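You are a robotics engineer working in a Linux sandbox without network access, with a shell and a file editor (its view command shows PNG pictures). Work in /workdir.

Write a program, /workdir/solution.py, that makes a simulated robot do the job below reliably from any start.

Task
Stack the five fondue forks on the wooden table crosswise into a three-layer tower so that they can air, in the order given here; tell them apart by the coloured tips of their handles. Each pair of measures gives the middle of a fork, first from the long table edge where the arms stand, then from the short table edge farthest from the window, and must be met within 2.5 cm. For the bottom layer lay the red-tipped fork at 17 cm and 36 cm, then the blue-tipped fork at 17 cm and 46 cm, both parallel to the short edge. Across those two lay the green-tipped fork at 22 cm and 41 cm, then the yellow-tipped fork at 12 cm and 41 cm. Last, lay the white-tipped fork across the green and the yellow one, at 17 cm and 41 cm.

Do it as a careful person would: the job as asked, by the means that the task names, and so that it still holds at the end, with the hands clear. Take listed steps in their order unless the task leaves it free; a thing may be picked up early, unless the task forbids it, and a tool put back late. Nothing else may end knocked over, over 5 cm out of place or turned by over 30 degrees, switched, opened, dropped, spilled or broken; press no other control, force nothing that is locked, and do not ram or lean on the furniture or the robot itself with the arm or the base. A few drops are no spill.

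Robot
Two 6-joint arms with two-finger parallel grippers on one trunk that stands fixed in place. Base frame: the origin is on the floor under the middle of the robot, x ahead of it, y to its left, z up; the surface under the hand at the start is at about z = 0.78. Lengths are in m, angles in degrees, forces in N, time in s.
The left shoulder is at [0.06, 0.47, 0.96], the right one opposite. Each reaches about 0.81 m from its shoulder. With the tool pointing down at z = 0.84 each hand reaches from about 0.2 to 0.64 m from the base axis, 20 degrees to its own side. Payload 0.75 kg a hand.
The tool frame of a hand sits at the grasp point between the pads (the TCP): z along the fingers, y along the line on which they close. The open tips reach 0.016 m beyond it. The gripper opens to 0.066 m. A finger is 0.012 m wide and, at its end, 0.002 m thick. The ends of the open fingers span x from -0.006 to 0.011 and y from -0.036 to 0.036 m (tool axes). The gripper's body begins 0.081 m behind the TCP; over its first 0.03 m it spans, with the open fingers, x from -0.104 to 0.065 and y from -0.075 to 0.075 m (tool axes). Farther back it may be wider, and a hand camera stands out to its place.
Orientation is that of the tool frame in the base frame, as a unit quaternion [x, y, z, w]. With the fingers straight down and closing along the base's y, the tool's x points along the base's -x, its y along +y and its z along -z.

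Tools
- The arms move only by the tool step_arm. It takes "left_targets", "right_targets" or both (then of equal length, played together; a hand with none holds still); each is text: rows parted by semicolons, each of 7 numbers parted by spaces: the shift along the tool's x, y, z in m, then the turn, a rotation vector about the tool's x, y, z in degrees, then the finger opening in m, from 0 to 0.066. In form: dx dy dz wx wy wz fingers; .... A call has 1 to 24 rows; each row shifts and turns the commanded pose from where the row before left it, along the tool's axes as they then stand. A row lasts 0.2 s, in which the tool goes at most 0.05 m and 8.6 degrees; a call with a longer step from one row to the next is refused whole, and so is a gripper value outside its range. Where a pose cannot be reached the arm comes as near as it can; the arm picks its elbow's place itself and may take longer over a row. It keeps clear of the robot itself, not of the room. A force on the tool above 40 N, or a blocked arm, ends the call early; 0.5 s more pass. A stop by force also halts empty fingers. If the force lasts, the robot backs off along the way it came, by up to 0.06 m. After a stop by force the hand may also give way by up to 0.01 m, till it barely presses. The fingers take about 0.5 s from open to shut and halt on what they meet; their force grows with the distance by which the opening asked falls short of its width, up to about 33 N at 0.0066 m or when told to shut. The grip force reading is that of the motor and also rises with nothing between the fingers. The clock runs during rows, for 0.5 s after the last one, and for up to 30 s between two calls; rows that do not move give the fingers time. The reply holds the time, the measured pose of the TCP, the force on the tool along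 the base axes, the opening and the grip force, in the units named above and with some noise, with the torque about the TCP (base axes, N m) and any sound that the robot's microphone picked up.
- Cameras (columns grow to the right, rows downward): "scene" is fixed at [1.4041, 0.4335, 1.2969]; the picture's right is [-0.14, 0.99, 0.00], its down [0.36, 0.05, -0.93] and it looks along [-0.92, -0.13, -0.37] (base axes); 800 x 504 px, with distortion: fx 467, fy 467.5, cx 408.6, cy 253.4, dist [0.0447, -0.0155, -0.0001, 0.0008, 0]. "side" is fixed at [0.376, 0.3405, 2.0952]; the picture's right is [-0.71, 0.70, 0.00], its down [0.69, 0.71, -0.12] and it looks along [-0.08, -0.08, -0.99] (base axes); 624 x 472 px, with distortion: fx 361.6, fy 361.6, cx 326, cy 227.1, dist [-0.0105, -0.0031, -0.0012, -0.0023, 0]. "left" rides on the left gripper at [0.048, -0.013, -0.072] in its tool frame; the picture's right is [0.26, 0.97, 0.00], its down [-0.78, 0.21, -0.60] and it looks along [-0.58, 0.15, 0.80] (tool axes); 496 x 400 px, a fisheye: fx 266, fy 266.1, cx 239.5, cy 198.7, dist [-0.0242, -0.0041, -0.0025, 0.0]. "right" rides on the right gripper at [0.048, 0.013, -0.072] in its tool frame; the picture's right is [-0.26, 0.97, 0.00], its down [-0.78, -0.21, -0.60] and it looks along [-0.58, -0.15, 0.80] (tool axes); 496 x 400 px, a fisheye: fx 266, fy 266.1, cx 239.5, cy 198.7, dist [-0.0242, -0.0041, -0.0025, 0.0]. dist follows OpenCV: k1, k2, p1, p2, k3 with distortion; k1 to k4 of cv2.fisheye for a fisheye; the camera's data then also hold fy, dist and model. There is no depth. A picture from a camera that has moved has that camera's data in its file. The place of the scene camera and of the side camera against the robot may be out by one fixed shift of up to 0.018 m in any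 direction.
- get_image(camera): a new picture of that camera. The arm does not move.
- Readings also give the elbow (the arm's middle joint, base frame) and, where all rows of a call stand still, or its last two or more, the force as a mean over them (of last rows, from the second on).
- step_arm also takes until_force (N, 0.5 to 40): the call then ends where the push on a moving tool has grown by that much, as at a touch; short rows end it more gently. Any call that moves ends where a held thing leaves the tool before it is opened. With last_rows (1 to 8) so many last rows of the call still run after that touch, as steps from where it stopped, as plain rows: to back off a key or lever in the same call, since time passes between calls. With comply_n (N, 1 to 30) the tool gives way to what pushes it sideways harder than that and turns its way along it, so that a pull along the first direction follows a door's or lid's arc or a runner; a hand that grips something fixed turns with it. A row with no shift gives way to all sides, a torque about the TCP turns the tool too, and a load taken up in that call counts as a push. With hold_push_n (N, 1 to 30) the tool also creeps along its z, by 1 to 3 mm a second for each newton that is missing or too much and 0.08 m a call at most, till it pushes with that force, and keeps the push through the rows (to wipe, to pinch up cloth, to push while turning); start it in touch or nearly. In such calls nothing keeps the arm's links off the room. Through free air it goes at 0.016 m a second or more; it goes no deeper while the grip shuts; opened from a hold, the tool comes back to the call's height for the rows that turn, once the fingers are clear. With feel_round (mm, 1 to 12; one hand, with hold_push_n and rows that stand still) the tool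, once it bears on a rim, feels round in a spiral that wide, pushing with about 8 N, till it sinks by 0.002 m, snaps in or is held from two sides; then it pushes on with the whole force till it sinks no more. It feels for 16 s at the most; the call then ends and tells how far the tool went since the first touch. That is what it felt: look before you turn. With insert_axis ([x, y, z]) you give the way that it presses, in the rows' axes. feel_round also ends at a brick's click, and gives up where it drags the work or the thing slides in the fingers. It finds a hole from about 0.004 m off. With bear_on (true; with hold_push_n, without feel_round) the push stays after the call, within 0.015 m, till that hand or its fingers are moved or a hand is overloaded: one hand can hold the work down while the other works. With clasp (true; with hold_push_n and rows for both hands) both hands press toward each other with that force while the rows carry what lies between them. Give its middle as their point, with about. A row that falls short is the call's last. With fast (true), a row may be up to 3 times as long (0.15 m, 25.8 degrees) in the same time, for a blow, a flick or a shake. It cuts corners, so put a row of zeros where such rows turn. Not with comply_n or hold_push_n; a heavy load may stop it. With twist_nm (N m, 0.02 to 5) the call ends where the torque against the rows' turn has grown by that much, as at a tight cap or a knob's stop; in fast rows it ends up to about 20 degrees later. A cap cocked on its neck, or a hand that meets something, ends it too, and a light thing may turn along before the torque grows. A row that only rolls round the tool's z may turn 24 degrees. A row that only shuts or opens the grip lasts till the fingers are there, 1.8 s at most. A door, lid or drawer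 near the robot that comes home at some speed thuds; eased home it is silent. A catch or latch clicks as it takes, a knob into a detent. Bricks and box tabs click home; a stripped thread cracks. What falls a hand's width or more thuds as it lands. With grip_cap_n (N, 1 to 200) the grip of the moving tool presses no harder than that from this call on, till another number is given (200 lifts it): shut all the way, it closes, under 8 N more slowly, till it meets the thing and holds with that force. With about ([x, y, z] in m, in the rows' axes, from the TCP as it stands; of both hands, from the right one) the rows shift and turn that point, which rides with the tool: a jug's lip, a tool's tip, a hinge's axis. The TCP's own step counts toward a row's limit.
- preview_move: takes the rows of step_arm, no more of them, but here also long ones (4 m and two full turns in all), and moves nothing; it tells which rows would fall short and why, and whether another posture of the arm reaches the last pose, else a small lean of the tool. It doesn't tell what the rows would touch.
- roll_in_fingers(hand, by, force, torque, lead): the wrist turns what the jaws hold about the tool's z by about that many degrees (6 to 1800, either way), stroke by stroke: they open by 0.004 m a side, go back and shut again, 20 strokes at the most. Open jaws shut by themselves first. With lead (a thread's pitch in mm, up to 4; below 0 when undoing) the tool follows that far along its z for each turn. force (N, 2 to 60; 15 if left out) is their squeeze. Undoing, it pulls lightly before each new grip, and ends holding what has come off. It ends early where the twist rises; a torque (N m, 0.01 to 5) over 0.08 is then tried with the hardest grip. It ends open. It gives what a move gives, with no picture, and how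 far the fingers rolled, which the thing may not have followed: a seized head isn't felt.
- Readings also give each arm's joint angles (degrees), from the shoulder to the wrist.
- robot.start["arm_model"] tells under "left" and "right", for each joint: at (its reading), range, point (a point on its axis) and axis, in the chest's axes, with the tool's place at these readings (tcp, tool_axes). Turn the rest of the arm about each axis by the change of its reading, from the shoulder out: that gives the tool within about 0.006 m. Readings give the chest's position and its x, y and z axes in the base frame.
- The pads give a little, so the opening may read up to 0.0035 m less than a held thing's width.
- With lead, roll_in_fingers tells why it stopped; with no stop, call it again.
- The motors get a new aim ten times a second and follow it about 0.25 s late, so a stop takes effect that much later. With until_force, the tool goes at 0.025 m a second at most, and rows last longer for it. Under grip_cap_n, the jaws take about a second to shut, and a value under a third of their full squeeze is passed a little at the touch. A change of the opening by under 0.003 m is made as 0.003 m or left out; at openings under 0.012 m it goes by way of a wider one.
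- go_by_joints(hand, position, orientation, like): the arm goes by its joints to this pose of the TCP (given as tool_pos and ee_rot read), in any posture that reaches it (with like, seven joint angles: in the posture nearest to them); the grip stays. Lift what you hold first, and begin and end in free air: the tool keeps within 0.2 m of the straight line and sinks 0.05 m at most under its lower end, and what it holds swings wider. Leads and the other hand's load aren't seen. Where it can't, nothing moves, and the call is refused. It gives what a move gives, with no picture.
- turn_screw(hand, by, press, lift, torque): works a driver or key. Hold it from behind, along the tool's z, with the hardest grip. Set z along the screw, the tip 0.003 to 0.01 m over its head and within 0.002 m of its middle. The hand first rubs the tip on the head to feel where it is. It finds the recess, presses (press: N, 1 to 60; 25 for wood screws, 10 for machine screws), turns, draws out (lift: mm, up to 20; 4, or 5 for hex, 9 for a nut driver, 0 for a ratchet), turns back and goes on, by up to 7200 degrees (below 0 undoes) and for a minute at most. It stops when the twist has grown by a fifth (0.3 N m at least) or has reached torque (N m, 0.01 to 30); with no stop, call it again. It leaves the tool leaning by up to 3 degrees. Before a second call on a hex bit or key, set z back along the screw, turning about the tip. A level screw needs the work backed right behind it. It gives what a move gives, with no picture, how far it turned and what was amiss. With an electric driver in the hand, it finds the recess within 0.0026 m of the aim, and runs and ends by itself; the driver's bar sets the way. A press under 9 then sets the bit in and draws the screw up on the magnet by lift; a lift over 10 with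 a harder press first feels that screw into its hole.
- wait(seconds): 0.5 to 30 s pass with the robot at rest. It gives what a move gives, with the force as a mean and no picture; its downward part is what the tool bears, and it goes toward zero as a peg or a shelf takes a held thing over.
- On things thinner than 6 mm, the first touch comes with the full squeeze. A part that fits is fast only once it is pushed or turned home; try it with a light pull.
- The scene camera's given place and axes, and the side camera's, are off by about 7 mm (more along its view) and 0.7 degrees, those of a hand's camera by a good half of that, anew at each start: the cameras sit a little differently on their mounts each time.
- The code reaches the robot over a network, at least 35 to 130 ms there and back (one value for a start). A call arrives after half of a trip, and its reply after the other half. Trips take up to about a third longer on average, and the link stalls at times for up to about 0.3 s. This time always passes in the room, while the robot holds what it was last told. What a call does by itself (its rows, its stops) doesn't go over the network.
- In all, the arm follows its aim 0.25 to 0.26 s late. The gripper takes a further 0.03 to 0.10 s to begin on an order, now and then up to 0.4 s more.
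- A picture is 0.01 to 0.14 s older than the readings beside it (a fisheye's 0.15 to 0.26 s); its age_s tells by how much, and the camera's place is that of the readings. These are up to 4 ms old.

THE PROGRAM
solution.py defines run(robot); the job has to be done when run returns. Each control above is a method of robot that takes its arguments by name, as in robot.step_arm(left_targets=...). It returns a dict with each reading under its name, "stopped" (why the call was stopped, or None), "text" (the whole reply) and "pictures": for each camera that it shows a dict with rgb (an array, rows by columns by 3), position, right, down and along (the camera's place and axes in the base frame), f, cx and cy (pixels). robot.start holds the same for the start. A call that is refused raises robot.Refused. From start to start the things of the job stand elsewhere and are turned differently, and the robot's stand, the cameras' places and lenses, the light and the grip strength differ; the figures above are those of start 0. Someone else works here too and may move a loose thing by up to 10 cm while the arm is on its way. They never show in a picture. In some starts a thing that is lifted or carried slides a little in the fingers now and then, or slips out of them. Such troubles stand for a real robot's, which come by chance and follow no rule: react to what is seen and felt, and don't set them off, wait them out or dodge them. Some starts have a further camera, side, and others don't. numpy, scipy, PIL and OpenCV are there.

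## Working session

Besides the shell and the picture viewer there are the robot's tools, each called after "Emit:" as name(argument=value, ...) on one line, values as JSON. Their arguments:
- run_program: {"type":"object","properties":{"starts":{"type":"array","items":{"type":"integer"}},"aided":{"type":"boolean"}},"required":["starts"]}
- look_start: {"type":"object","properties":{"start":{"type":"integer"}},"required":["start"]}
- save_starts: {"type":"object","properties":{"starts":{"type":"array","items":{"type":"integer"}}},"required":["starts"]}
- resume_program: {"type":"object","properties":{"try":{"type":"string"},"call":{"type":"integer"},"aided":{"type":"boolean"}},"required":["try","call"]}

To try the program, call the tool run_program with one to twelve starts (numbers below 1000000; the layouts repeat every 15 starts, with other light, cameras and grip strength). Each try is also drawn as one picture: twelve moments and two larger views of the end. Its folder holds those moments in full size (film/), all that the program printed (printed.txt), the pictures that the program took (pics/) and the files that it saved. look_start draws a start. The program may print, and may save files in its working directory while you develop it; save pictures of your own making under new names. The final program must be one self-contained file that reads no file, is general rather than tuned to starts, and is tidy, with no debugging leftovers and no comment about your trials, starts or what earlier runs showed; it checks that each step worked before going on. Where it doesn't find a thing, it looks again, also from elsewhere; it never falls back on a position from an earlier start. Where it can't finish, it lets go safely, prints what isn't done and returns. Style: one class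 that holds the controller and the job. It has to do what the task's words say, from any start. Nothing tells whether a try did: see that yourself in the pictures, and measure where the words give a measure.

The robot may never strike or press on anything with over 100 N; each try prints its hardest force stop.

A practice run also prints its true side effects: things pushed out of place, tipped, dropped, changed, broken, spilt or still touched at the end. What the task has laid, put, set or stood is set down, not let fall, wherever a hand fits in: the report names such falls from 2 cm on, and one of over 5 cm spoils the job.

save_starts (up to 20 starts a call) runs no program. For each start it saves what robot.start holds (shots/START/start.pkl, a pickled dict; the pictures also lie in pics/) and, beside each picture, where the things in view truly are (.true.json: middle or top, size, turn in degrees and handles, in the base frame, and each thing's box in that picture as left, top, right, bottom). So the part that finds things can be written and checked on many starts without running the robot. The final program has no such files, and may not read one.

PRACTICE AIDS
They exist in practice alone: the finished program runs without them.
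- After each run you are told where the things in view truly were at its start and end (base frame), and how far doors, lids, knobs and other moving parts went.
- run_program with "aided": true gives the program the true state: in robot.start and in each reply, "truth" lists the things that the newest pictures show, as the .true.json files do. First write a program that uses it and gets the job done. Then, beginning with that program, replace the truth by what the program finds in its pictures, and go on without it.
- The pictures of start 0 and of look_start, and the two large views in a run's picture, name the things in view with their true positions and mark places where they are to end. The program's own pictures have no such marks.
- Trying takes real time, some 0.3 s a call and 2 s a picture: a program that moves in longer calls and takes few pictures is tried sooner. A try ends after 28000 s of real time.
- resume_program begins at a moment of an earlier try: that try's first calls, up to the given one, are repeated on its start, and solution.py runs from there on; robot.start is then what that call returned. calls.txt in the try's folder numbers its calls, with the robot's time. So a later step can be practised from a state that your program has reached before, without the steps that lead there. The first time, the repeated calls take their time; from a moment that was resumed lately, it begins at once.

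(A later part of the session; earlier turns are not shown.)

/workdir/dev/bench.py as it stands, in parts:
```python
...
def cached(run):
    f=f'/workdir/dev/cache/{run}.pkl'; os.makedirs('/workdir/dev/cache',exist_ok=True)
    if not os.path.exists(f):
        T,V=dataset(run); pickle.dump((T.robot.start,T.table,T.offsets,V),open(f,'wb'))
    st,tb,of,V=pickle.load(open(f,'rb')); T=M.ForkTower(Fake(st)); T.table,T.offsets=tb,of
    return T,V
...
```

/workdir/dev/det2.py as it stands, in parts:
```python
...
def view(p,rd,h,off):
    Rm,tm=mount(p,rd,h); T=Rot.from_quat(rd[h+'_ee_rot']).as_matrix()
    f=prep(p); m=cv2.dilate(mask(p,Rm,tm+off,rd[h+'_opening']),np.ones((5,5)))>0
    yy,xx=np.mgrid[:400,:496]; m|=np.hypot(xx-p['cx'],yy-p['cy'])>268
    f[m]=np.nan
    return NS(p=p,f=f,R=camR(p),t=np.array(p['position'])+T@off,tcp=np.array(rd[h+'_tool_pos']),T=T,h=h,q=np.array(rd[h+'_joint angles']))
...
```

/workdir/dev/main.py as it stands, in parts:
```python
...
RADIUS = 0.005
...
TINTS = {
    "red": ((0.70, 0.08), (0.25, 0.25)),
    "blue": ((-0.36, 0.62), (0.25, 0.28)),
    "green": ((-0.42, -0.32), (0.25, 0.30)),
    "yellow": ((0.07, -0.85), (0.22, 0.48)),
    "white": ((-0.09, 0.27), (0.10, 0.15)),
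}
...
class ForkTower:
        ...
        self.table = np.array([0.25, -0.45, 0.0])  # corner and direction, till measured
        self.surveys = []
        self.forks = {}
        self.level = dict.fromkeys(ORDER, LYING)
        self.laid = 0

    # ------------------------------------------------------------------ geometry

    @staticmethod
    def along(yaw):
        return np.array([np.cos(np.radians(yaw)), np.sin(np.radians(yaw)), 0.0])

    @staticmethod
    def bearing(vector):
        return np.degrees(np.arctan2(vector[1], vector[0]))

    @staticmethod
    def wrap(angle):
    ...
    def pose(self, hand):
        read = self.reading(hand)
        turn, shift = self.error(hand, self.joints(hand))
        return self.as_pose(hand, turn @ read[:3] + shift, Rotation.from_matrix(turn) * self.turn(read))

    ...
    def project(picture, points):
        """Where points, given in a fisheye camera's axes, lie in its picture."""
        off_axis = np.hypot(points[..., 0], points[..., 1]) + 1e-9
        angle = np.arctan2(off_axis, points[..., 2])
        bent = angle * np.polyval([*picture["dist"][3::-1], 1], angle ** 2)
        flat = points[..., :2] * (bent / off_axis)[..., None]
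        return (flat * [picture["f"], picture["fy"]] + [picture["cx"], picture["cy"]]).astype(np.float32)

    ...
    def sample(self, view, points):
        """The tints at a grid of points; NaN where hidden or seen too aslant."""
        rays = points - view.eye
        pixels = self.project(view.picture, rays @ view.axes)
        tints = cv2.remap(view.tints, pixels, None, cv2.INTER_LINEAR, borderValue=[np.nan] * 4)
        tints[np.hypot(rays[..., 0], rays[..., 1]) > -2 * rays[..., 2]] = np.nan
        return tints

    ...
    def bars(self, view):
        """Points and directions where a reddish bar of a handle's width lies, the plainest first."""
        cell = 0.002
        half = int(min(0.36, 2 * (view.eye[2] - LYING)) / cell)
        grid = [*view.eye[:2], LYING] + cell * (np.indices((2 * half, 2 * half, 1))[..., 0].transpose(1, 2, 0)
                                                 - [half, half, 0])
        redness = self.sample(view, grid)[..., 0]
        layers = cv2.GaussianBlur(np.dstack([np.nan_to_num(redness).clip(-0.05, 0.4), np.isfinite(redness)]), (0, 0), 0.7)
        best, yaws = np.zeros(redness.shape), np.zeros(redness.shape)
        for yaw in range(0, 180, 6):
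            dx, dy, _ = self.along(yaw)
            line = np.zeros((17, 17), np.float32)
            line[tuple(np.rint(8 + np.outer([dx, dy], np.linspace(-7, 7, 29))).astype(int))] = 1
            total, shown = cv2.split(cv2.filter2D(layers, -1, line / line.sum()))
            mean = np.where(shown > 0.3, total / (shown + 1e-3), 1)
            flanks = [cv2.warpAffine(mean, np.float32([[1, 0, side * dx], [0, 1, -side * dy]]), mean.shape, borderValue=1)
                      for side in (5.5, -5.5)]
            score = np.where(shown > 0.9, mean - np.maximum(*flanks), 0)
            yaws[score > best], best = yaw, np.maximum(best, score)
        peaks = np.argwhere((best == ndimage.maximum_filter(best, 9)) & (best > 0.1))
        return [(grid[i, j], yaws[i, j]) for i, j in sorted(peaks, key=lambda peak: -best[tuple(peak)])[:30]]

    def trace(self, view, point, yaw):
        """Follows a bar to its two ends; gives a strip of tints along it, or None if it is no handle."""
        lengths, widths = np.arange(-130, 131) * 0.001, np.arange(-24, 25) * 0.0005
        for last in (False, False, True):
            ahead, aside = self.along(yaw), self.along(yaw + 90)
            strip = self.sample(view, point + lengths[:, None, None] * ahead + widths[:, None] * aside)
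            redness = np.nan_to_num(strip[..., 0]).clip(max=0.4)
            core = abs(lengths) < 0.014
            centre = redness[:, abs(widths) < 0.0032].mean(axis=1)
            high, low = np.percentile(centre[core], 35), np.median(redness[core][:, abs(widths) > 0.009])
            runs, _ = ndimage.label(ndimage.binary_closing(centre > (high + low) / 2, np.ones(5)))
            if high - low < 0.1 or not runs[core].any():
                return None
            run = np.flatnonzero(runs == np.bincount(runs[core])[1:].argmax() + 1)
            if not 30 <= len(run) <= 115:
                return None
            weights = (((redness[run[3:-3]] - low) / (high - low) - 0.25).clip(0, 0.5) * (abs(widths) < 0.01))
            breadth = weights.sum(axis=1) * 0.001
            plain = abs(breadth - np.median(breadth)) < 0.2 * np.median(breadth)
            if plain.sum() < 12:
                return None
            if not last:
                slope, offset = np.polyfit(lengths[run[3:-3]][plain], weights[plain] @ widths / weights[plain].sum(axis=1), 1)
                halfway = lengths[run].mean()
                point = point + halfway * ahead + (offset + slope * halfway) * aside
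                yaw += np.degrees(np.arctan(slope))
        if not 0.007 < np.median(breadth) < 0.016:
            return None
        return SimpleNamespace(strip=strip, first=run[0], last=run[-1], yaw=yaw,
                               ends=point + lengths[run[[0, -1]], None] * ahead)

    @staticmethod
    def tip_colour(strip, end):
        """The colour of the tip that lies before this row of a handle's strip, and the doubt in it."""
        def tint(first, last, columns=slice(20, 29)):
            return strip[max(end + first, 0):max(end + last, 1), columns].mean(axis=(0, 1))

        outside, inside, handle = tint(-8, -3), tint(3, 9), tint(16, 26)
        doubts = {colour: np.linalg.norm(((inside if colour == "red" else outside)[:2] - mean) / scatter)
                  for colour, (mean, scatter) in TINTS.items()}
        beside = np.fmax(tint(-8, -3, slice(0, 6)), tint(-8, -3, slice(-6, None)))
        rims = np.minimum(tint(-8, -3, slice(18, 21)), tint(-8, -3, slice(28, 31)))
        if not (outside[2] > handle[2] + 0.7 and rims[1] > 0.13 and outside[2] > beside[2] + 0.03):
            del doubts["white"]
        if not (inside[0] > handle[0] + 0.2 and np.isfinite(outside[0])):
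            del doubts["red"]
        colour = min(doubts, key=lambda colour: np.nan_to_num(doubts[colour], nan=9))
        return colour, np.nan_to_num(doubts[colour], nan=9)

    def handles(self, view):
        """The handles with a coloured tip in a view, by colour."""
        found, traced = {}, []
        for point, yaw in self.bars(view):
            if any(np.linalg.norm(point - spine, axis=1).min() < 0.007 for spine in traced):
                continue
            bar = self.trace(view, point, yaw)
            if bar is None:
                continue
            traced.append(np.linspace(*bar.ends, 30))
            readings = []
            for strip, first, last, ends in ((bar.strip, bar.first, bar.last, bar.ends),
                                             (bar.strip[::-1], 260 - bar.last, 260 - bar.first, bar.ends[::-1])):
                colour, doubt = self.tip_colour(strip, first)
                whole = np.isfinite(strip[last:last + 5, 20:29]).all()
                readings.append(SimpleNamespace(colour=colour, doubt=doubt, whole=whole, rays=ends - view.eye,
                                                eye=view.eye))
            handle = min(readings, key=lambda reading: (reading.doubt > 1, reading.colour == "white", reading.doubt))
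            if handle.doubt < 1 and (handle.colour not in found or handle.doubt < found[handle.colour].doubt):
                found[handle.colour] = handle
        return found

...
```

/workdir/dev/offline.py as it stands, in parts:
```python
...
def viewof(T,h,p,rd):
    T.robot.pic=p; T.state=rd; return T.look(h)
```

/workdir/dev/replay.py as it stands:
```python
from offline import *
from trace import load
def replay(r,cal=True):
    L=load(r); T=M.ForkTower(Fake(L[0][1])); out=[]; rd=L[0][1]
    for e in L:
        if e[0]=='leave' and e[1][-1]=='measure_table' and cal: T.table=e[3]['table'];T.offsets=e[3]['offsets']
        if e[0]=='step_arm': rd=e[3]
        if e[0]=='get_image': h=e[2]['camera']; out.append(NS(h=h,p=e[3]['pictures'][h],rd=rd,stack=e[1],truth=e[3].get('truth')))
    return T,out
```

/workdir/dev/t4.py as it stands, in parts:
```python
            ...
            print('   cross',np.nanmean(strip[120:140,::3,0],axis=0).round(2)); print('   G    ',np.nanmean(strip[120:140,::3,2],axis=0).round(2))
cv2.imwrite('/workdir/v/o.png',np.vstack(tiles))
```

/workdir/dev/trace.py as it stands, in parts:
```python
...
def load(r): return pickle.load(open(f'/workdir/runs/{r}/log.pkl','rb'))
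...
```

```bash
cd /workdir/dev; cp main.py main_v1.py; python - <<'E'
s=open('main.py').read()
a=s.index('    def trace(self'); b=s.index('    @staticmethod\n    def tip_colour')
new='''    def trace(self, view, point, yaw):
        """Fits a handle's two sides to a bar and follows it to its ends; None if it is no handle."""
        lengths, widths = np.arange(-130, 131) * 0.001, np.arange(-24, 25) * 0.0005
        core = abs(lengths) < 0.014
        run = np.flatnonzero(abs(lengths) < 0.025)
        for swing in (14, 4, 0):
            ahead, aside = self.along(yaw), self.along(yaw + 90)
            strip = self.sample(view, point + lengths[:, None, None] * ahead + widths[:, None] * aside)
            half = RADIUS * np.hypot(1, (point - view.eye) @ aside / (point - view.eye)[2])
            if swing < 14:
                redness = np.nan_to_num(strip[..., 0]).clip(max=0.4)
                centre = np.percentile(redness[:, abs(widths) < 0.004], 70, axis=1)
                high, low = np.percentile(centre[core], 35), np.median(redness[core][:, abs(widths) > 0.009])
                runs, _ = ndimage.label(ndimage.binary_closing(centre > (high + low) / 2, np.ones(5)))
                if high - low < 0.1 or not runs[core].any():
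                    return None
                run = np.flatnonzero(runs == np.bincount(runs[core])[1:].argmax() + 1)
                if not 30 <= len(run) <= 115:
                    return None
            if swing:
                sharp = np.linalg.norm(ndimage.gaussian_filter1d(strip[run, :, :3], 1, axis=1, order=1) * [1, 0.5, 0.3], axis=2)
                halfway = lengths[run].mean()
                turns, shifts = np.meshgrid(np.linspace(-swing, swing, 29), np.linspace(-0.004, 0.004, 25))
                lines = shifts[..., None] + np.radians(turns)[..., None] * (lengths[run] - halfway)
                rows = np.broadcast_to(np.arange(len(run)), lines.shape)
                sides = [ndimage.map_coordinates(np.nan_to_num(sharp), [rows, 24 + (lines + side) / 0.0005], order=1)
                         for side in (half, -half)]
                best = np.sqrt(sides).sum(axis=(0, 3)).argmax()
                point, yaw = point + halfway * ahead + shifts.flat[best] * aside, yaw + turns.flat[best]
        return SimpleNamespace(strip=strip, first=run[0], last=run[-1], yaw=yaw,
                               ends=point + lengths[run[[0, -1]], None] * ahead)

'''
open('main.py','w').write(s[:a]+new+s[b:])
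E
export OMP_NUM_THREADS=1; time python bench.py
```

```text
0 0.14 found 64/65 p50 [2.7 0.9 0.3] p95 [6.7 4.1 1. ] {'red': 0, 'blue': 0, 'green': 0, 'yellow': 1, 'white': 0}
0.14 0.22 found 204/209 p50 [2.2 1.3 0.3] p95 [7.3 6.2 1. ] {'red': 4, 'blue': 1, 'green': 0, 'yellow': 0, 'white': 0}
0.22 0.32 found 220/237 p50 [2.7 3.1 0.3] p95 [ 7.3 11.4  1. ] {'red': 5, 'blue': 1, 'green': 0, 'yellow': 1, 'white': 10}
0.32 0.45 found 88/110 p50 [2.3 5.4 0.3] p95 [ 6.5 16.9  1.2] {'red': 1, 'blue': 1, 'green': 2, 'yellow': 0, 'white': 18}
missed [('0050', 15, 'r'), ('0050', 25, 'r'), ('0059', 10, 'b'), ('0059', 31, 'r'), ('0059', 44, 'y'), ('0059', 61, 'r')]
wrong [('0040', 2, 'b', 0, np.float64(0.21), [9, 180, -1]), ('0059', 55, 'g', 1, np.float64(0.29), [-30, -13, 0]), ('0059', 72, 'r', 1, np.float64(0.18), [-8, -9, -9]), ('0059', 79, 'w', 0, np.float64(0.52), [137, -581, 89])]
real	1m21.398s
user	2m10.040s
sys	0m0.723s
```

```bash
cd /workdir/dev; cat > show.py <<'E'
# show.py run:k[:colour] ... : picture with true forks (thin) and detections, and prints of every traced bar
from bench import *
BGR=dict(red=(255,0,0),blue=(0,80,255),green=(0,200,0),yellow=(255,255,0),white=(255,255,255))
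ims=[];last=None
for a in sys.argv[1:]:
    run,k=a.split(':')[:2]; run=run if 'start' in run else run[:3]+'_start'+run[3:]
    if run!=last: T,V=cached(run); last=run
    v=V[int(k)-1]; view=viewof(T,v.h,v.p,v.rd); im=v.p['rgb'].copy(); px=lambda P:tuple(int(u) for u in T.project(v.p,(P-view.eye)@view.axes))
    print(a,v.stack[-3:],T.pose(v.h).round(3)); traced=[]
    for point,yaw in T.bars(view):
        if any(np.linalg.norm(point - spine, axis=1).min() < 0.007 for spine in traced): continue
        bar=T.trace(view,point,yaw); cv2.circle(im,px(point),2,(255,0,255) if bar is None else (0,255,255),-1)
        if bar is None: continue
        traced.append(np.linspace(*bar.ends,30))
        o=[]
        for strip,first in((bar.strip,bar.first),(bar.strip[::-1],260-bar.last)):
            c,d=T.tip_colour(strip,first); o.append((c,round(float(d),1),strip[max(first-8,0):max(first-3,1),20:29].mean((0,1))[:3].round(2),strip[first+3:first+9,20:29].mean((0,1))[:1].round(2),strip[first+16:first+26,20:29].mean((0,1))[:1].round(2)))
        print('   ',bar.ends[:,:2].round(3).tolist(),bar.last-bar.first,*o)
        for e in bar.ends: cv2.circle(im,px(e),4,(0,255,255),1)
    for c,h in T.handles(view).items(): cv2.putText(im,c[0],px(h.eye+h.rays[0]),0,0.7,BGR[c],2)
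    cv2.putText(im,a,(5,20),0,0.7,(255,255,0),2); ims.append(im)
while len(ims)%3 and len(ims)>3: ims.append(ims[0]*0)
cv2.imwrite('/workdir/v/o.png',np.vstack([np.hstack(ims[i:i+3]) for i in range(0,len(ims),3)])[...,::-1])
E
python show.py 0040:2 0050:15 0059:10 0059:44 0059:72 0059:79
```

```text
0040:2 ['site0 0.91'] [ 0.327  0.22   0.919  2.693 -0.442 -0.087]
    [[0.252, 0.39], [0.328, 0.389]] 76 ('blue', 1.0, array([-0.2 ,  0.4 ,  0.22], dtype=float32), array([0.2], dtype=float32), array([0.22], dtype=float32)) ('yellow', 1.9, array([ 0.04,  0.05, -0.47], dtype=float32), array([0.26], dtype=float32), array([0.25], dtype=float32))
    [[0.252, 0.221], [0.315, 0.22]] 63 ('blue', 9.0, array([nan, nan, nan], dtype=float32), array([0.19], dtype=float32), array([0.21], dtype=float32)) ('yellow', 1.8, array([ 0.04,  0.02, -0.28], dtype=float32), array([0.21], dtype=float32), array([0.22], dtype=float32))
    [[0.268, 0.171], [0.346, 0.17]] 78 ('blue', 9.0, array([nan, nan, nan], dtype=float32), array([0.24], dtype=float32), array([0.19], dtype=float32)) ('blue', 2.0, array([-0.07,  0.15,  0.02], dtype=float32), array([0.18], dtype=float32), array([0.19], dtype=float32))
    [[0.595, 0.408], [0.592, 0.473]] 65 ('yellow', 1.9, array([ 0.01,  0.06, -0.12], dtype=float32), array([0.06], dtype=float32), array([0.12], dtype=float32)) ('blue', 9.0, array([nan, nan, nan], dtype=float32), array([0.07], dtype=float32), array([0.1], dtype=float32))
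    [[0.619, 0.246], [0.644, 0.32]] 78 ('yellow', 1.7, array([-0.01, -0.04,  0.02], dtype=float32), array([0.01], dtype=float32), array([0.05], dtype=float32)) ('yellow', 1.8, array([ 0.01, -0.  , -0.01], dtype=float32), array([0.03], dtype=float32), array([0.1], dtype=float32))
0050:15 ['advance', 'take'] [ 0.298  0.162  0.878 -0.127 -0.031 -2.84 ]
    [[0.241, 0.213], [0.318, 0.213]] 77 ('blue', 0.3, array([-0.42,  0.69, -0.19], dtype=float32), array([0.23], dtype=float32), array([0.24], dtype=float32)) ('yellow', 1.9, array([ 0.05,  0.05, -0.34], dtype=float32), array([0.2], dtype=float32), array([0.24], dtype=float32))
    [[0.255, 0.381], [0.329, 0.381]] 74 ('blue', 1.1, array([-0.2 ,  0.38,  0.21], dtype=float32), array([0.24], dtype=float32), array([0.26], dtype=float32)) ('blue', 1.8, array([-0.05,  0.24, -0.1 ], dtype=float32), array([0.24], dtype=float32), array([0.24], dtype=float32))
    [[0.533, 0.274], [0.524, 0.328]] 55 ('yellow', 1.7, array([ 0.05, -0.01, -0.19], dtype=float32), array([0.1], dtype=float32), array([0.15], dtype=float32)) ('yellow', 1.9, array([ 0.04,  0.07, -0.21], dtype=float32), array([0.1], dtype=float32), array([0.13], dtype=float32))
0059:10 ['advance', 'take'] [ 0.322  0.187  0.879  3.858  0.887 -3.429]
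    [[0.367, 0.185], [0.277, 0.184]] 90 ('yellow', 2.0, array([-0.01,  0.08, -0.38], dtype=float32), array([0.12], dtype=float32), array([0.12], dtype=float32)) ('red', 0.2, array([-0.02,  0.07, -1.12], dtype=float32), array([0.69], dtype=float32), array([0.2], dtype=float32))
    [[0.323, 0.299], [0.36, 0.3]] 37 ('white', 0.2, array([-0.11,  0.27,  0.22], dtype=float32), array([0.16], dtype=float32), array([0.14], dtype=float32)) ('blue', 9.0, array([nan, nan, nan], dtype=float32), array([0.15], dtype=float32), array([0.13], dtype=float32))
0059:44 ['advance', 'take'] [ 0.548 -0.3    0.821 87.757 -0.201 -1.866]
    [[0.547, -0.338], [0.548, -0.248]] 90 ('yellow', 1.6, array([ 0.08, -0.09, -0.38], dtype=float32), array([0.06], dtype=float32), array([0.23], dtype=float32)) ('yellow', 1.9, array([ 0.  ,  0.04, -0.23], dtype=float32), array([0.16], dtype=float32), array([0.16], dtype=float32))
0059:72 ['advance', 'take'] [ 0.411  0.069  0.867 94.288  1.141 -1.215]
    [[0.34, 0.062], [0.426, 0.087]] 89 ('blue', 0.6, array([-0.47,  0.72, -0.39], dtype=float32), array([0.19], dtype=float32), array([0.17], dtype=float32)) ('yellow', 1.8, array([ 0.01,  0.02, -0.45], dtype=float32), array([0.22], dtype=float32), array([0.22], dtype=float32))
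    [[0.328, 0.293], [0.399, 0.294]] 71 ('white', 0.5, array([-0.08,  0.19, -0.06], dtype=float32), array([0.38], dtype=float32), array([0.38], dtype=float32)) ('yellow', 1.6, array([ 0.04, -0.07, -0.74], dtype=float32), array([0.37], dtype=float32), array([0.38], dtype=float32))
    [[0.339, -0.039], [0.386, -0.018]] 51 ('red', 0.5, array([-0.03,  0.03,  0.1 ], dtype=float32), array([0.83], dtype=float32), array([0.25], dtype=float32)) ('blue', 9.0, array([nan, nan, nan], dtype=float32), array([nan], dtype=float32), array([nan], dtype=float32))
    [[0.341, -0.041], [0.416, 0.009]] 90 ('red', 0.6, array([-0.03,  0.03,  0.11], dtype=float32), array([0.86], dtype=float32), array([0.23], dtype=float32)) ('green', 1.8, array([-0.1 ,  0.08, -0.32], dtype=float32), array([0.18], dtype=float32), array([0.17], dtype=float32))
    [[0.416, 0.028], [0.421, 0.104]] 76 ('green', 0.7, array([-0.47, -0.13,  0.04], dtype=float32), array([0.16], dtype=float32), array([0.18], dtype=float32)) ('yellow', 1.8, array([ 0.02, -0.02, -0.29], dtype=float32), array([0.21], dtype=float32), array([0.21], dtype=float32))
0059:79 ['advance', 'inspect'] [ 0.444 -0.138  0.882 91.097  1.483  4.886]
    [[0.378, -0.034], [0.442, -0.037]] 64 ('blue', 9.0, array([nan, nan, nan], dtype=float32), array([0.2], dtype=float32), array([0.2], dtype=float32)) ('yellow', 1.8, array([ 0.02,  0.01, -0.49], dtype=float32), array([0.23], dtype=float32), array([0.22], dtype=float32))
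    [[0.576, -0.277], [0.577, -0.237]] 40 ('blue', 9.0, array([nan, nan, nan], dtype=float32), array([0.24], dtype=float32), array([0.22], dtype=float32)) ('white', 0.1, array([-0.1 ,  0.27,  0.01], dtype=float32), array([0.2], dtype=float32), array([0.22], dtype=float32))
    [[0.349, 0.074], [0.404, 0.088]] 57 ('blue', 9.0, array([nan, nan, nan], dtype=float32), array([0.18], dtype=float32), array([0.19], dtype=float32)) ('yellow', 1.9, array([-0.  ,  0.05, -0.29], dtype=float32), array([0.19], dtype=float32), array([0.2], dtype=float32))
```

View /workdir/v/o.png

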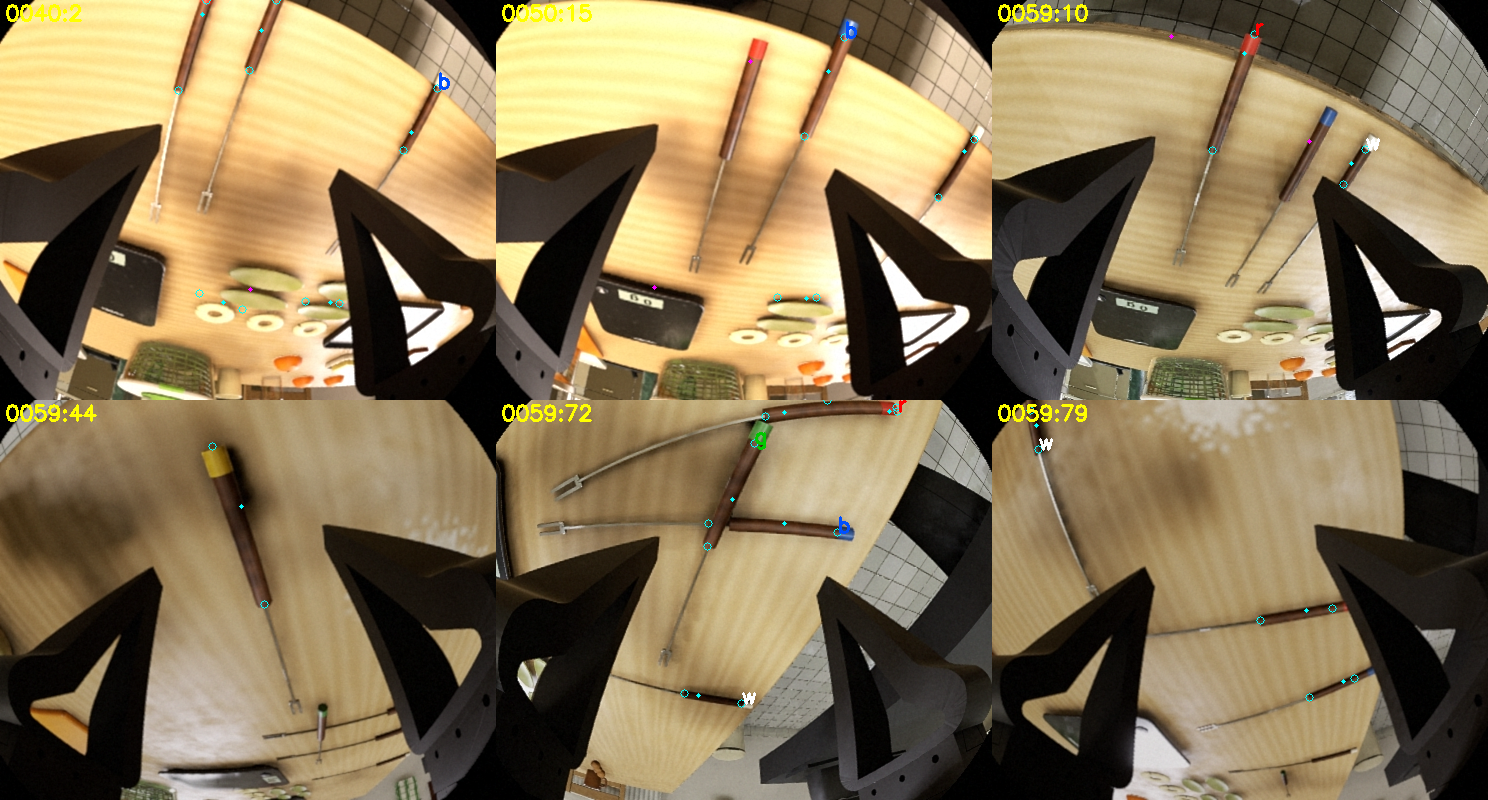

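```bash
cd /workdir/dev; cat > stats.py <<'E'
from bench import *
def st(run):
    T,V=cached(run); out=[]
    for k,v in enumerate(V,1):
        if run in('005_start0','005_start3') and k>22: break
        view=viewof(T,v.h,v.p,v.rd); traced=[]
        rgb=cv2.GaussianBlur(v.p['rgb'].astype(np.float32),(0,0),0.6); lg=np.log(rgb+12); m=np.isfinite(view.tints[...,0])
        wood=np.array([np.median((lg[...,0]-lg[...,1]-view.tints[...,0])[m]),np.median((lg[...,2]-lg[...,1]-view.tints[...,1])[m]),np.median((lg[...,1]-view.tints[...,2])[m])])
        for point,yaw in T.bars(view):
            if any(np.linalg.norm(point - spine, axis=1).min() < 0.007 for spine in traced): continue
            bar=T.trace(view,point,yaw)
            if bar is None: continue
            traced.append(np.linspace(*bar.ends,30))
            for c,t in v.forks.items():
                a=T.along(t['yaw']); mid=np.array(t['centre'])
                d=(bar.ends-mid)@a; l=(bar.ends-mid)@np.cross([0,0,1],a)
                if abs(l).max()<0.014 and -0.14<d.min() and d.max()<-0.015:
                    s,f,e=(bar.strip,bar.first,bar.last) if d[0]<d[1] else (bar.strip[::-1],260-bar.last,260-bar.first)
                    out.append(NS(run=run,k=k,c=c,strip=s.astype(np.float16),first=f,last=e,wood=wood,d=np.linalg.norm(bar.ends[0]-view.eye),back=d.min(),front=d.max()))
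    return out
if __name__=='__main__':
    with mp.Pool(2) as p: R=sum(p.map(st,sys.argv[1:] or open('runs.txt').read().split(),1),[])
    pickle.dump(R,open('stats.pkl','wb')); print(len(R))
E
export OMP_NUM_THREADS=1; python stats.py; cat > t5.py <<'E'
import pickle,numpy as np,warnings
warnings.simplefilter('ignore')
np.set_printoptions(precision=2,suppress=True,linewidth=200)
R=pickle.load(open('stats.pkl','rb'))
def q(n,X):
    X=np.array(X,float); X=X[np.isfinite(X).all(1)]; print('%-14s'%n,len(X),*[np.percentile(X[:,i],[0,2,10,50,90,98,100]) for i in range(X.shape[1])])
t=lambda r,a,b,c=slice(20,29):r.strip[max(a,0):b,c,:3].astype(float).mean((0,1))
q('wood',[r.wood for r in R])
q('handle',[t(r,r.first+16,r.last-3) for r in R])
q('flank',[t(r,r.first+16,r.last-3,s) for r in R for s in(slice(0,6),slice(-6,None))])
q('shaft',[t(r,r.last+3,r.last+8) for r in R])
for c in 'red blue green yellow white'.split():
    S=[r for r in R if r.c==c and abs(r.back+(0.12 if c=='red' else 0.108))<0.012]
    q(c,[t(r,r.first+3,r.first+9) if c=='red' else t(r,r.first-8,r.first-3) for r in S])
    if c in('white','blue'): q(c+' abs',[t(r,r.first-8,r.first-3)+r.wood for r in S])
E
python t5.py
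```

```text
521
wood           521 [0.09 0.1  0.12 0.14 0.19 0.2  0.23] [-0.45 -0.42 -0.42 -0.35 -0.32 -0.28 -0.26] [4.98 5.02 5.09 5.21 5.35 5.38 5.4 ]
handle         487 [0.11 0.14 0.16 0.2  0.25 0.33 0.37] [-0.21 -0.1  -0.01  0.06  0.11  0.14  0.18] [-2.09 -1.64 -1.17 -0.81 -0.66 -0.6  -0.46]
flank          930 [-0.14 -0.07 -0.03  0.03  0.08  0.12  0.2 ] [-0.15 -0.09 -0.05  0.    0.08  0.13  0.17] [-1.71 -0.97 -0.51 -0.13  0.04  0.12  0.17]
shaft          431 [-0.26 -0.1  -0.06  0.01  0.06  0.09  0.2 ] [-0.12 -0.08 -0.02  0.07  0.21  0.28  0.32] [-2.39 -0.95 -0.78 -0.34 -0.11  0.06  0.11]
red            120 [0.19 0.2  0.51 0.68 0.82 0.92 0.93] [0.01 0.03 0.07 0.13 0.17 0.18 0.19] [-1.11 -1.   -0.91 -0.72 -0.53 -0.48 -0.2 ]
blue           106 [-0.52 -0.49 -0.48 -0.4  -0.32 -0.29 -0.26] [0.55 0.59 0.64 0.69 0.73 0.75 0.78] [-0.92 -0.82 -0.65 -0.43 -0.27 -0.22 -0.19]
blue abs       106 [-0.41 -0.37 -0.35 -0.26 -0.16 -0.12 -0.09] [0.22 0.23 0.24 0.33 0.39 0.42 0.45] [4.28 4.43 4.51 4.79 5.1  5.17 5.19]
green          86 [-0.58 -0.57 -0.52 -0.48 -0.39 -0.18 -0.06] [-0.41 -0.39 -0.32 -0.19 -0.13 -0.09 -0.06] [-1.28 -1.17 -0.73 -0.14  0.01  0.03  0.04]
yellow         39 [-0.03 -0.03 -0.02  0.01  0.11  0.15  0.16] [-0.92 -0.91 -0.84 -0.67 -0.54 -0.51 -0.45] [-0.57 -0.56 -0.35  0.05  0.17  0.19  0.2 ]
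white          64 [-0.2  -0.2  -0.18 -0.12 -0.11 -0.1  -0.09] [0.25 0.26 0.27 0.29 0.35 0.38 0.39] [-0.03  0.06  0.12  0.23  0.32  0.34  0.35]
white abs      64 [0.   0.   0.01 0.01 0.04 0.05 0.06] [-0.13 -0.13 -0.1  -0.05 -0.04 -0.04 -0.04] [5.15 5.23 5.38 5.49 5.57 5.58 5.58]
```

```bash
cd /workdir/dev; cat >> t5.py <<'E'
print()
def feats(s,e):
    s=s.astype(float)
    t=lambda a,b,c=slice(20,29):s[max(e+a,0):max(e+b,1),c,:3].mean((0,1))
    fl=lambda a,b:(t(a,b,slice(0,6)),t(a,b,slice(-6,None)))
    o=t(-8,-3); rims=np.minimum(t(-8,-3,slice(18,21)),t(-8,-3,slice(28,31)))
    far=s[max(e-30,0):max(e-19,1),14:35,1].mean(0); 
    return [o[1],rims[1],o[2]-np.fmax(*fl(-8,-3))[2],o[2]-t(16,26)[2],np.nan_to_num(far.max()-np.fmax(*fl(-30,-19))[1])]
W=[feats(r.strip,r.first) for r in R if r.c=='white' and abs(r.back+.108)<.012]
S=[feats(r.strip[::-1],260-r.last) for r in R]
q('white',W); q('shaft',S); q('shaft>.17',[s for s in S if s[0]>.17])
print(np.array([s for s in S if s[0]>.17 and s[1]>0.11]))
for w in(0,0.05,0.1,0.15,0.2,0.3):
    f=lambda x:x[0]-w*x[2]
    C=np.array([f(t(r,r.first+16,r.last-3))-max(f(t(r,r.first+16,r.last-3,s)) for s in(slice(0,6),slice(-6,None))) for r in R]); C=C[np.isfinite(C)]
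    print(w,np.percentile(C,[0,1,5,50])*100,np.percentile(C,[0,1,5])/np.median(C))
E
python t5.py | tail -n +11
```

```text
white abs      64 [0.   0.   0.01 0.01 0.04 0.05 0.06] [-0.13 -0.13 -0.1  -0.05 -0.04 -0.04 -0.04] [5.15 5.23 5.38 5.49 5.57 5.58 5.58]

white          64 [0.25 0.26 0.27 0.29 0.35 0.38 0.39] [0.21 0.22 0.23 0.26 0.32 0.34 0.36] [0.14 0.18 0.21 0.26 0.76 1.36 1.41] [0.82 0.88 0.93 1.08 1.25 1.37 1.44] [-0.04 -0.03 -0.01  0.    0.01  0.03  0.04]
shaft          423 [-0.13 -0.08 -0.02  0.06  0.19  0.26  0.33] [-0.26 -0.19 -0.08  0.    0.11  0.2   0.26] [-0.94 -0.7  -0.56 -0.31 -0.06  0.06  0.28] [-0.15  0.04  0.28  0.51  0.86  1.33  1.6 ] [-0.05 -0.03 -0.    0.05  0.19  0.22  0.28]
shaft>.17      61 [0.17 0.17 0.18 0.21 0.28 0.3  0.33] [-0.03  0.01  0.04  0.12  0.21  0.24  0.26] [-0.65 -0.63 -0.55 -0.1   0.07  0.2   0.28] [-0.15 -0.12  0.01  0.8   1.11  1.51  1.6 ] [0.   0.   0.   0.08 0.21 0.23 0.28]
[[ 0.29  0.22 -0.07  1.04  0.  ]
 [ 0.24  0.12 -0.09  0.8   0.11]
 [ 0.24  0.16 -0.31  0.87  0.08]
 [ 0.19  0.12 -0.23  0.7   0.09]
 [ 0.33  0.24 -0.09  0.81  0.08]
 [ 0.22  0.15 -0.07  0.73  0.06]
 [ 0.19  0.18 -0.22  0.95  0.02]
 [ 0.22  0.2  -0.1   1.02  0.03]
 [ 0.24  0.21 -0.09  1.04  0.03]
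 [ 0.23  0.2  -0.12  1.03  0.01]
 [ 0.23  0.2  -0.11  1.02  0.01]
 [ 0.18  0.12 -0.31  0.67  0.12]
 [ 0.29  0.25 -0.01  1.16  0.  ]
 [ 0.2   0.11 -0.08  0.84  0.08]
 [ 0.29  0.24 -0.    1.16  0.  ]
 [ 0.2   0.12 -0.1   0.82  0.07]
 [ 0.21  0.13 -0.25  0.75  0.  ]
 [ 0.29  0.22 -0.05  1.06  0.  ]
 [ 0.2   0.12 -0.08  0.78  0.07]
 [ 0.19  0.11 -0.28  0.76  0.  ]
 [ 0.28  0.21 -0.04  1.11  0.  ]
 [ 0.21  0.12 -0.07  0.82  0.06]
 [ 0.21  0.15 -0.2   0.81  0.  ]
 [ 0.2   0.12 -0.37 -0.03  0.2 ]
 [ 0.25  0.2  -0.04  0.76  0.04]
 [ 0.3   0.26 -0.12  0.73  0.04]
 [ 0.19  0.12 -0.12  0.85  0.1 ]
 [ 0.25  0.15  0.12  1.06  0.19]
 [ 0.19  0.16 -0.55  0.09  0.08]
 [ 0.2   0.17 -0.56  0.09  0.04]
 [ 0.19  0.15 -0.57  0.24  0.05]
 [ 0.2   0.13 -0.56 -0.15  0.14]
 [ 0.24  0.15 -0.1   0.82  0.22]
 [ 0.27  0.19  0.06  1.04  0.2 ]
 [ 0.26  0.14 -0.62  0.01  0.11]]
0 [ 1.5   3.77  7.73 15.91] [0.09 0.24 0.49]
0.05 [ 1.96  4.01  9.42 18.99] [0.1  0.21 0.5 ]
0.1 [ 1.22  3.48 11.12 22.08] [0.06 0.16 0.5 ]
0.15 [ 0.47  2.99 13.22 25.14] [0.02 0.12 0.53]
0.2 [-0.53  2.44 14.96 28.27] [-0.02  0.09  0.53]
0.3 [-2.78  1.33 18.1  34.57] [-0.08  0.04  0.52]
```

```bash
cd /workdir/dev; python - <<'E'
s=open('main.py').read()
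def rep(a,b):
    global s
    assert s.count(a)==1,(a,s.count(a)); s=s.replace(a,b)
rep('''    "blue": ((-0.36, 0.62), (0.25, 0.28)),
    "green": ((-0.42, -0.32), (0.25, 0.30)),
    "yellow": ((0.07, -0.85), (0.22, 0.48)),
    "white": ((-0.09, 0.27), (0.10, 0.15)),''','''    "blue": ((-0.39, 0.68), (0.25, 0.27)),
    "green": ((-0.45, -0.27), (0.25, 0.30)),
    "yellow": ((0.05, -0.80), (0.22, 0.48)),
    "white": ((-0.13, 0.30), (0.14, 0.17)),''')
rep('"red": ((0.70, 0.08), (0.25, 0.25))','"red": ((0.72, 0.12), (0.32, 0.25))')
rep('''    @staticmethod
    def cast(''','''    @staticmethod
    def brownness(tints):
        """Like a handle: redder and darker than the table, and not yellow; 0 where hidden."""
        brown = tints[..., 0] - 0.12 * tints[..., 2] + 0.3 * np.minimum(tints[..., 1] + 0.15, 0)
        return np.nan_to_num(brown).clip(-0.05, 0.4)

    @staticmethod
    def cast(''')
rep('''        redness = self.sample(view, grid)[..., 0]
        layers = cv2.GaussianBlur(np.dstack([np.nan_to_num(redness).clip(-0.05, 0.4), np.isfinite(redness)]), (0, 0), 0.7)
        best, yaws = np.zeros(redness.shape), np.zeros(redness.shape)''','''        tints = self.sample(view, grid)
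        layers = cv2.GaussianBlur(np.dstack([self.brownness(tints), np.isfinite(tints[..., 0])]), (0, 0), 0.7)
        best, yaws = np.zeros((2, *grid.shape[:2]))''')
rep('''                redness = np.nan_to_num(strip[..., 0]).clip(max=0.4)
                centre = np.percentile(redness[:, abs(widths) < 0.004], 70, axis=1)
                high, low = np.percentile(centre[core], 35), np.median(redness[core][:, abs(widths) > 0.009])
                runs, _ = ndimage.label(ndimage.binary_closing(centre > (high + low) / 2, np.ones(5)))
                if high - low < 0.1 or not runs[core].any():
                    return None''','''                brown = self.brownness(strip)
                centre = np.percentile(brown[:, abs(widths) < 0.004], 70, axis=1)
                high, low = np.percentile(centre[core], 35), np.median(brown[core][:, abs(widths) > 0.009])
                runs, _ = ndimage.label(ndimage.binary_closing(centre > low + min(high - low, 0.28) / 2, np.ones(5)))
                if high - low < 0.11 or not runs[core].any():
                    return None''')
rep('''        beside = np.fmax(tint(-8, -3, slice(0, 6)), tint(-8, -3, slice(-6, None)))
        rims = np.minimum(tint(-8, -3, slice(18, 21)), tint(-8, -3, slice(28, 31)))
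        if not (outside[2] > handle[2] + 0.7 and rims[1] > 0.13 and outside[2] > beside[2] + 0.03):
            del doubts["white"]''','''        beside, beside_beyond = (np.fmax(tint(*rows, slice(0, 6)), tint(*rows, slice(-6, None)))
                                 for rows in ((-8, -3), (-30, -19)))
        rims = np.minimum(tint(-8, -3, slice(18, 21)), tint(-8, -3, slice(28, 31)))
        shaft_goes_on = tint(-30, -19)[1] > beside_beyond[1] + 0.08
        if shaft_goes_on or not (outside[2] > max(handle[2] + 0.6, beside[2] + 0.03) and rims[1] > 0.15):
            del doubts["white"]''')
rep('''        return colour, np.nan_to_num(doubts[colour], nan=9)''','''        return colour, np.nan_to_num(doubts[colour], nan=9) if handle[0] > 0.08 else 9''')
rep('''                readings.append(SimpleNamespace(colour=colour, doubt=doubt, whole=whole, rays=ends - view.eye,
                                                eye=view.eye))''','''                readings.append(SimpleNamespace(colour=colour, doubt=doubt, whole=whole, rays=ends - view.eye,
                                                eye=view.eye, rank=doubt + max(70 - (last - first), 0) / 30))''')
rep("handle.doubt < found[handle.colour].doubt","handle.rank < found[handle.colour].rank")
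open('main.py','w').write(s)
E
export OMP_NUM_THREADS=1; time python bench.py
```

```text
0 0.14 found 30/65 p50 [4.6 2.2 0.9] p95 [7.3 4.4 1.1] {'red': 35, 'blue': 0, 'green': 0, 'yellow': 0, 'white': 0}
0.14 0.22 found 175/209 p50 [1.6 0.5 0.3] p95 [7.6 6.2 1. ] {'red': 19, 'blue': 13, 'green': 2, 'yellow': 0, 'white': 0}
0.22 0.32 found 194/237 p50 [2.4 3.4 0.4] p95 [ 6.9 12.8  1. ] {'red': 40, 'blue': 1, 'green': 1, 'yellow': 1, 'white': 0}
0.32 0.45 found 99/110 p50 [1.7 5.2 0.3] p95 [ 5.6 16.9  1. ] {'red': 4, 'blue': 1, 'green': 1, 'yellow': 1, 'white': 4}
missed [('0040', 12, 'r'), ('0040', 21, 'g'), ('0043', 21, 'g'), ('0050', 10, 'r'), ('0050', 12, 'r'), ('0050', 13, 'r'), ('0050', 15, 'r'), ('0050', 15, 'b'), ('0050', 16, 'r'), ('0050', 18, 'r'), ('0050', 18, 'b'), ('0050', 19, 'r'), ('0050', 21, 'r'), ('0050', 23, 'r'), ('0050', 23, 'b'), ('0050', 25, 'r'), ('0050', 25, 'b'), ('0050', 26, 'r'), ('0050', 28, 'r'), ('0050', 28, 'b'), ('0050', 30, 'r'), ('0050', 31, 'r'), ('0050', 33, 'r'), ('0050', 35, 'r'), ('0050', 35, 'b'), ('0050', 37, 'r'), ('0050', 37, 'b'), ('0050', 38, 'r'), ('0050', 40, 'r'), ('0050', 40, 'b'), ('0050', 42, 'r'), ('0050', 42, 'b'), ('0050', 44, 'r'), ('0050', 45, 'r'), ('0053', 11, 'r'), ('0053', 14, 'r'), ('0053', 17, 'r'), ('0053', 20, 'r'), ('0053', 23, 'r'), ('0053', 26, 'r'), ('0053', 29, 'r'), ('0053', 32, 'r'), ('0053', 35, 'r'), ('0053', 38, 'r'), ('0053', 41, 'r'), ('0053', 44, 'r'), ('0053', 47, 'r'), ('0053', 50, 'r'), ('0053', 53, 'r'), ('0053', 56, 'r'), ('0053', 59, 'r'), ('0053', 62, 'r'), ('0053', 65, 'r'), ('0053', 68, 'r'), ('0053', 71, 'r'), ('0053', 74, 'r'), ('0053', 80, 'r'), ('0053', 83, 'r'), ('0053', 86, 'r'), ('0053', 88, 'r')]
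wrong [('0040', 18, 'y', 0, np.float64(0.2), [-7, -1, -6]), ('0040', 20, 'y', 1, np.float64(0.3), [-5, -3, -9]), ('0050', 2, 'y', 1, np.float64(0.28), [-7, 3, -11]), ('0059', 55, 'g', 1, np.float64(0.29), [-30, -13, 1])]
real	1m19.815s
user	2m6.260s
sys	0m0.642s
```

```bash
cd /workdir/dev; python show.py 0050:10 0050:15 0053:11 0040:21 0050:2 0040:20 | sed 's/, dtype=float32//g; s/array//g'
```

```text
0050:10 ['advance', 'take'] [ 0.298  0.164  0.877 -0.118  0.416 -3.301]
    [[0.241, 0.213], [0.319, 0.213]] 78 ('blue', 0.0, ([-0.38,  0.68, -0.29]), ([0.22]), ([0.25])) ('yellow', 1.8, ([ 0.07,  0.04, -0.48]), ([0.22]), ([0.24]))
    [[0.255, 0.381], [0.33, 0.381]] 75 ('white', 0.2, ([-0.16,  0.31,  0.18]), ([0.27]), ([0.28])) ('yellow', 2.1, ([-0.01,  0.19, -0.33]), ([0.29]), ([0.26]))
    [[0.535, 0.27], [0.523, 0.315]] 47 ('yellow', 1.6, ([ 0.06, -0.02, -0.27]), ([0.13]), ([0.17])) ('yellow', 1.6, ([ 0.1 , -0.03, -0.45]), ([0.14]), ([0.17]))
    [[0.558, 0.074], [0.549, 0.163]] 90 ('blue', 9.0, ([nan, nan, nan]), ([0.17]), ([0.21])) ('yellow', 1.6, ([ 0.11, -0.04, -0.88]), ([0.18]), ([0.18]))
    [[0.547, 0.095], [0.564, 0.181]] 87 ('yellow', 1.5, ([ 0.15, -0.1 , -1.04]), ([0.16]), ([0.2])) ('yellow', 1.6, ([ 0.11, -0.05, -0.51]), ([0.14]), ([0.14]))
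0050:15 ['advance', 'take'] [ 0.298  0.162  0.878 -0.127 -0.031 -2.84 ]
    [[0.255, 0.381], [0.329, 0.381]] 74 ('white', 0.6, ([-0.19,  0.37,  0.21]), ([0.25]), ([0.26])) ('blue', 2.1, ([-0.05,  0.25, -0.09]), ([0.24]), ([0.24]))
    [[0.528, 0.28], [0.528, 0.335]] 55 ('yellow', 1.6, ([ 0.07, -0.05, -0.21]), ([0.11]), ([0.14])) ('blue', 9.0, ([nan, nan, nan]), ([0.11]), ([0.14]))
    [[0.558, 0.07], [0.559, 0.179]] 109 ('blue', 9.0, ([nan, nan, nan]), ([0.17]), ([0.21])) ('yellow', 1.6, ([ 0.11, -0.05, -0.49]), ([0.13]), ([0.13]))
0053:11 ['advance', 'take'] [ 0.304  0.119  0.818 -0.767 -0.327 -0.2  ]
    [[0.28, 0.207], [0.322, 0.207]] 42 ('blue', 0.1, ([-0.38,  0.7 , -0.72]), ([0.24]), ([0.24])) ('blue', 9.0, ([nan, nan, nan]), ([0.26]), ([0.24]))
    [[0.244, 0.257], [0.32, 0.258]] 76 ('white', 0.2, ([-0.11,  0.28,  0.11]), ([0.27]), ([0.25])) ('blue', 1.9, ([-0.08,  0.29, -0.07]), ([0.26]), ([0.25]))
0040:21 ['site2 0.83'] [ 0.361 -0.303  0.837 93.15   0.064  1.785]
    [[0.426, -0.372], [0.426, -0.291]] 81 ('yellow', 1.7, ([ 0.09, -0.  , -0.57]), ([0.03]), ([0.22])) ('blue', 9.0, ([nan, nan, nan]), ([0.17]), ([0.2]))
    [[0.545, -0.326], [0.545, -0.262]] 64 ('blue', 9.0, ([nan, nan, nan]), ([nan]), ([0.11])) ('blue', 9.0, ([nan, nan, nan]), ([0.06]), ([0.08]))
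0050:2 ['measure_table', 'survey'] [ 0.354 -0.383  0.878 91.013  0.272 11.025]
    [[0.43, -0.353], [0.43, -0.289]] 64 ('blue', 9.0, ([nan, nan, nan]), ([nan]), ([0.23])) ('yellow', 1.9, ([-0.  ,  0.12, -0.22]), ([0.22]), ([0.25]))
    [[0.543, -0.42], [0.555, -0.359]] 62 ('yellow', 0.9, ([ 0.19, -1.08, -0.65]), ([0.4]), ([0.24])) ('blue', 9.0, ([nan, nan, nan]), ([0.16]), ([0.23]))
    [[0.423, -0.348], [0.434, -0.293]] 56 ('yellow', 1.5, ([ 0.13, -0.08, -0.68]), ([0.21]), ([0.37])) ('yellow', 1.8, ([ 0.03,  0.08, -0.2 ]), ([0.18]), ([0.26]))
0040:20 ['site2 0.91'] [ 0.36  -0.305  0.918 92.612 -0.189  2.012]
    [[0.433, -0.363], [0.433, -0.289]] 74 ('green', 0.1, ([-0.43, -0.28, -0.73]), ([0.25]), ([0.22])) ('yellow', 1.9, ([-0.  ,  0.09, -0.2 ]), ([0.19]), ([0.2]))
    [[0.249, -0.341], [0.241, -0.26]] 82 ('yellow', 9.0, ([ 0.02,  0.  , -0.84]), ([0.02]), ([0.])) ('blue', 9.0, ([nan, nan, nan]), ([-0.08]), ([-0.03]))
    [[0.55, -0.42], [0.56, -0.354]] 67 ('yellow', 0.9, ([ 0.19, -1.09, -0.65]), ([0.4]), ([0.3])) ('yellow', 1.5, ([ 0.15, -0.11, -0.57]), ([0.2]), ([0.26]))
```

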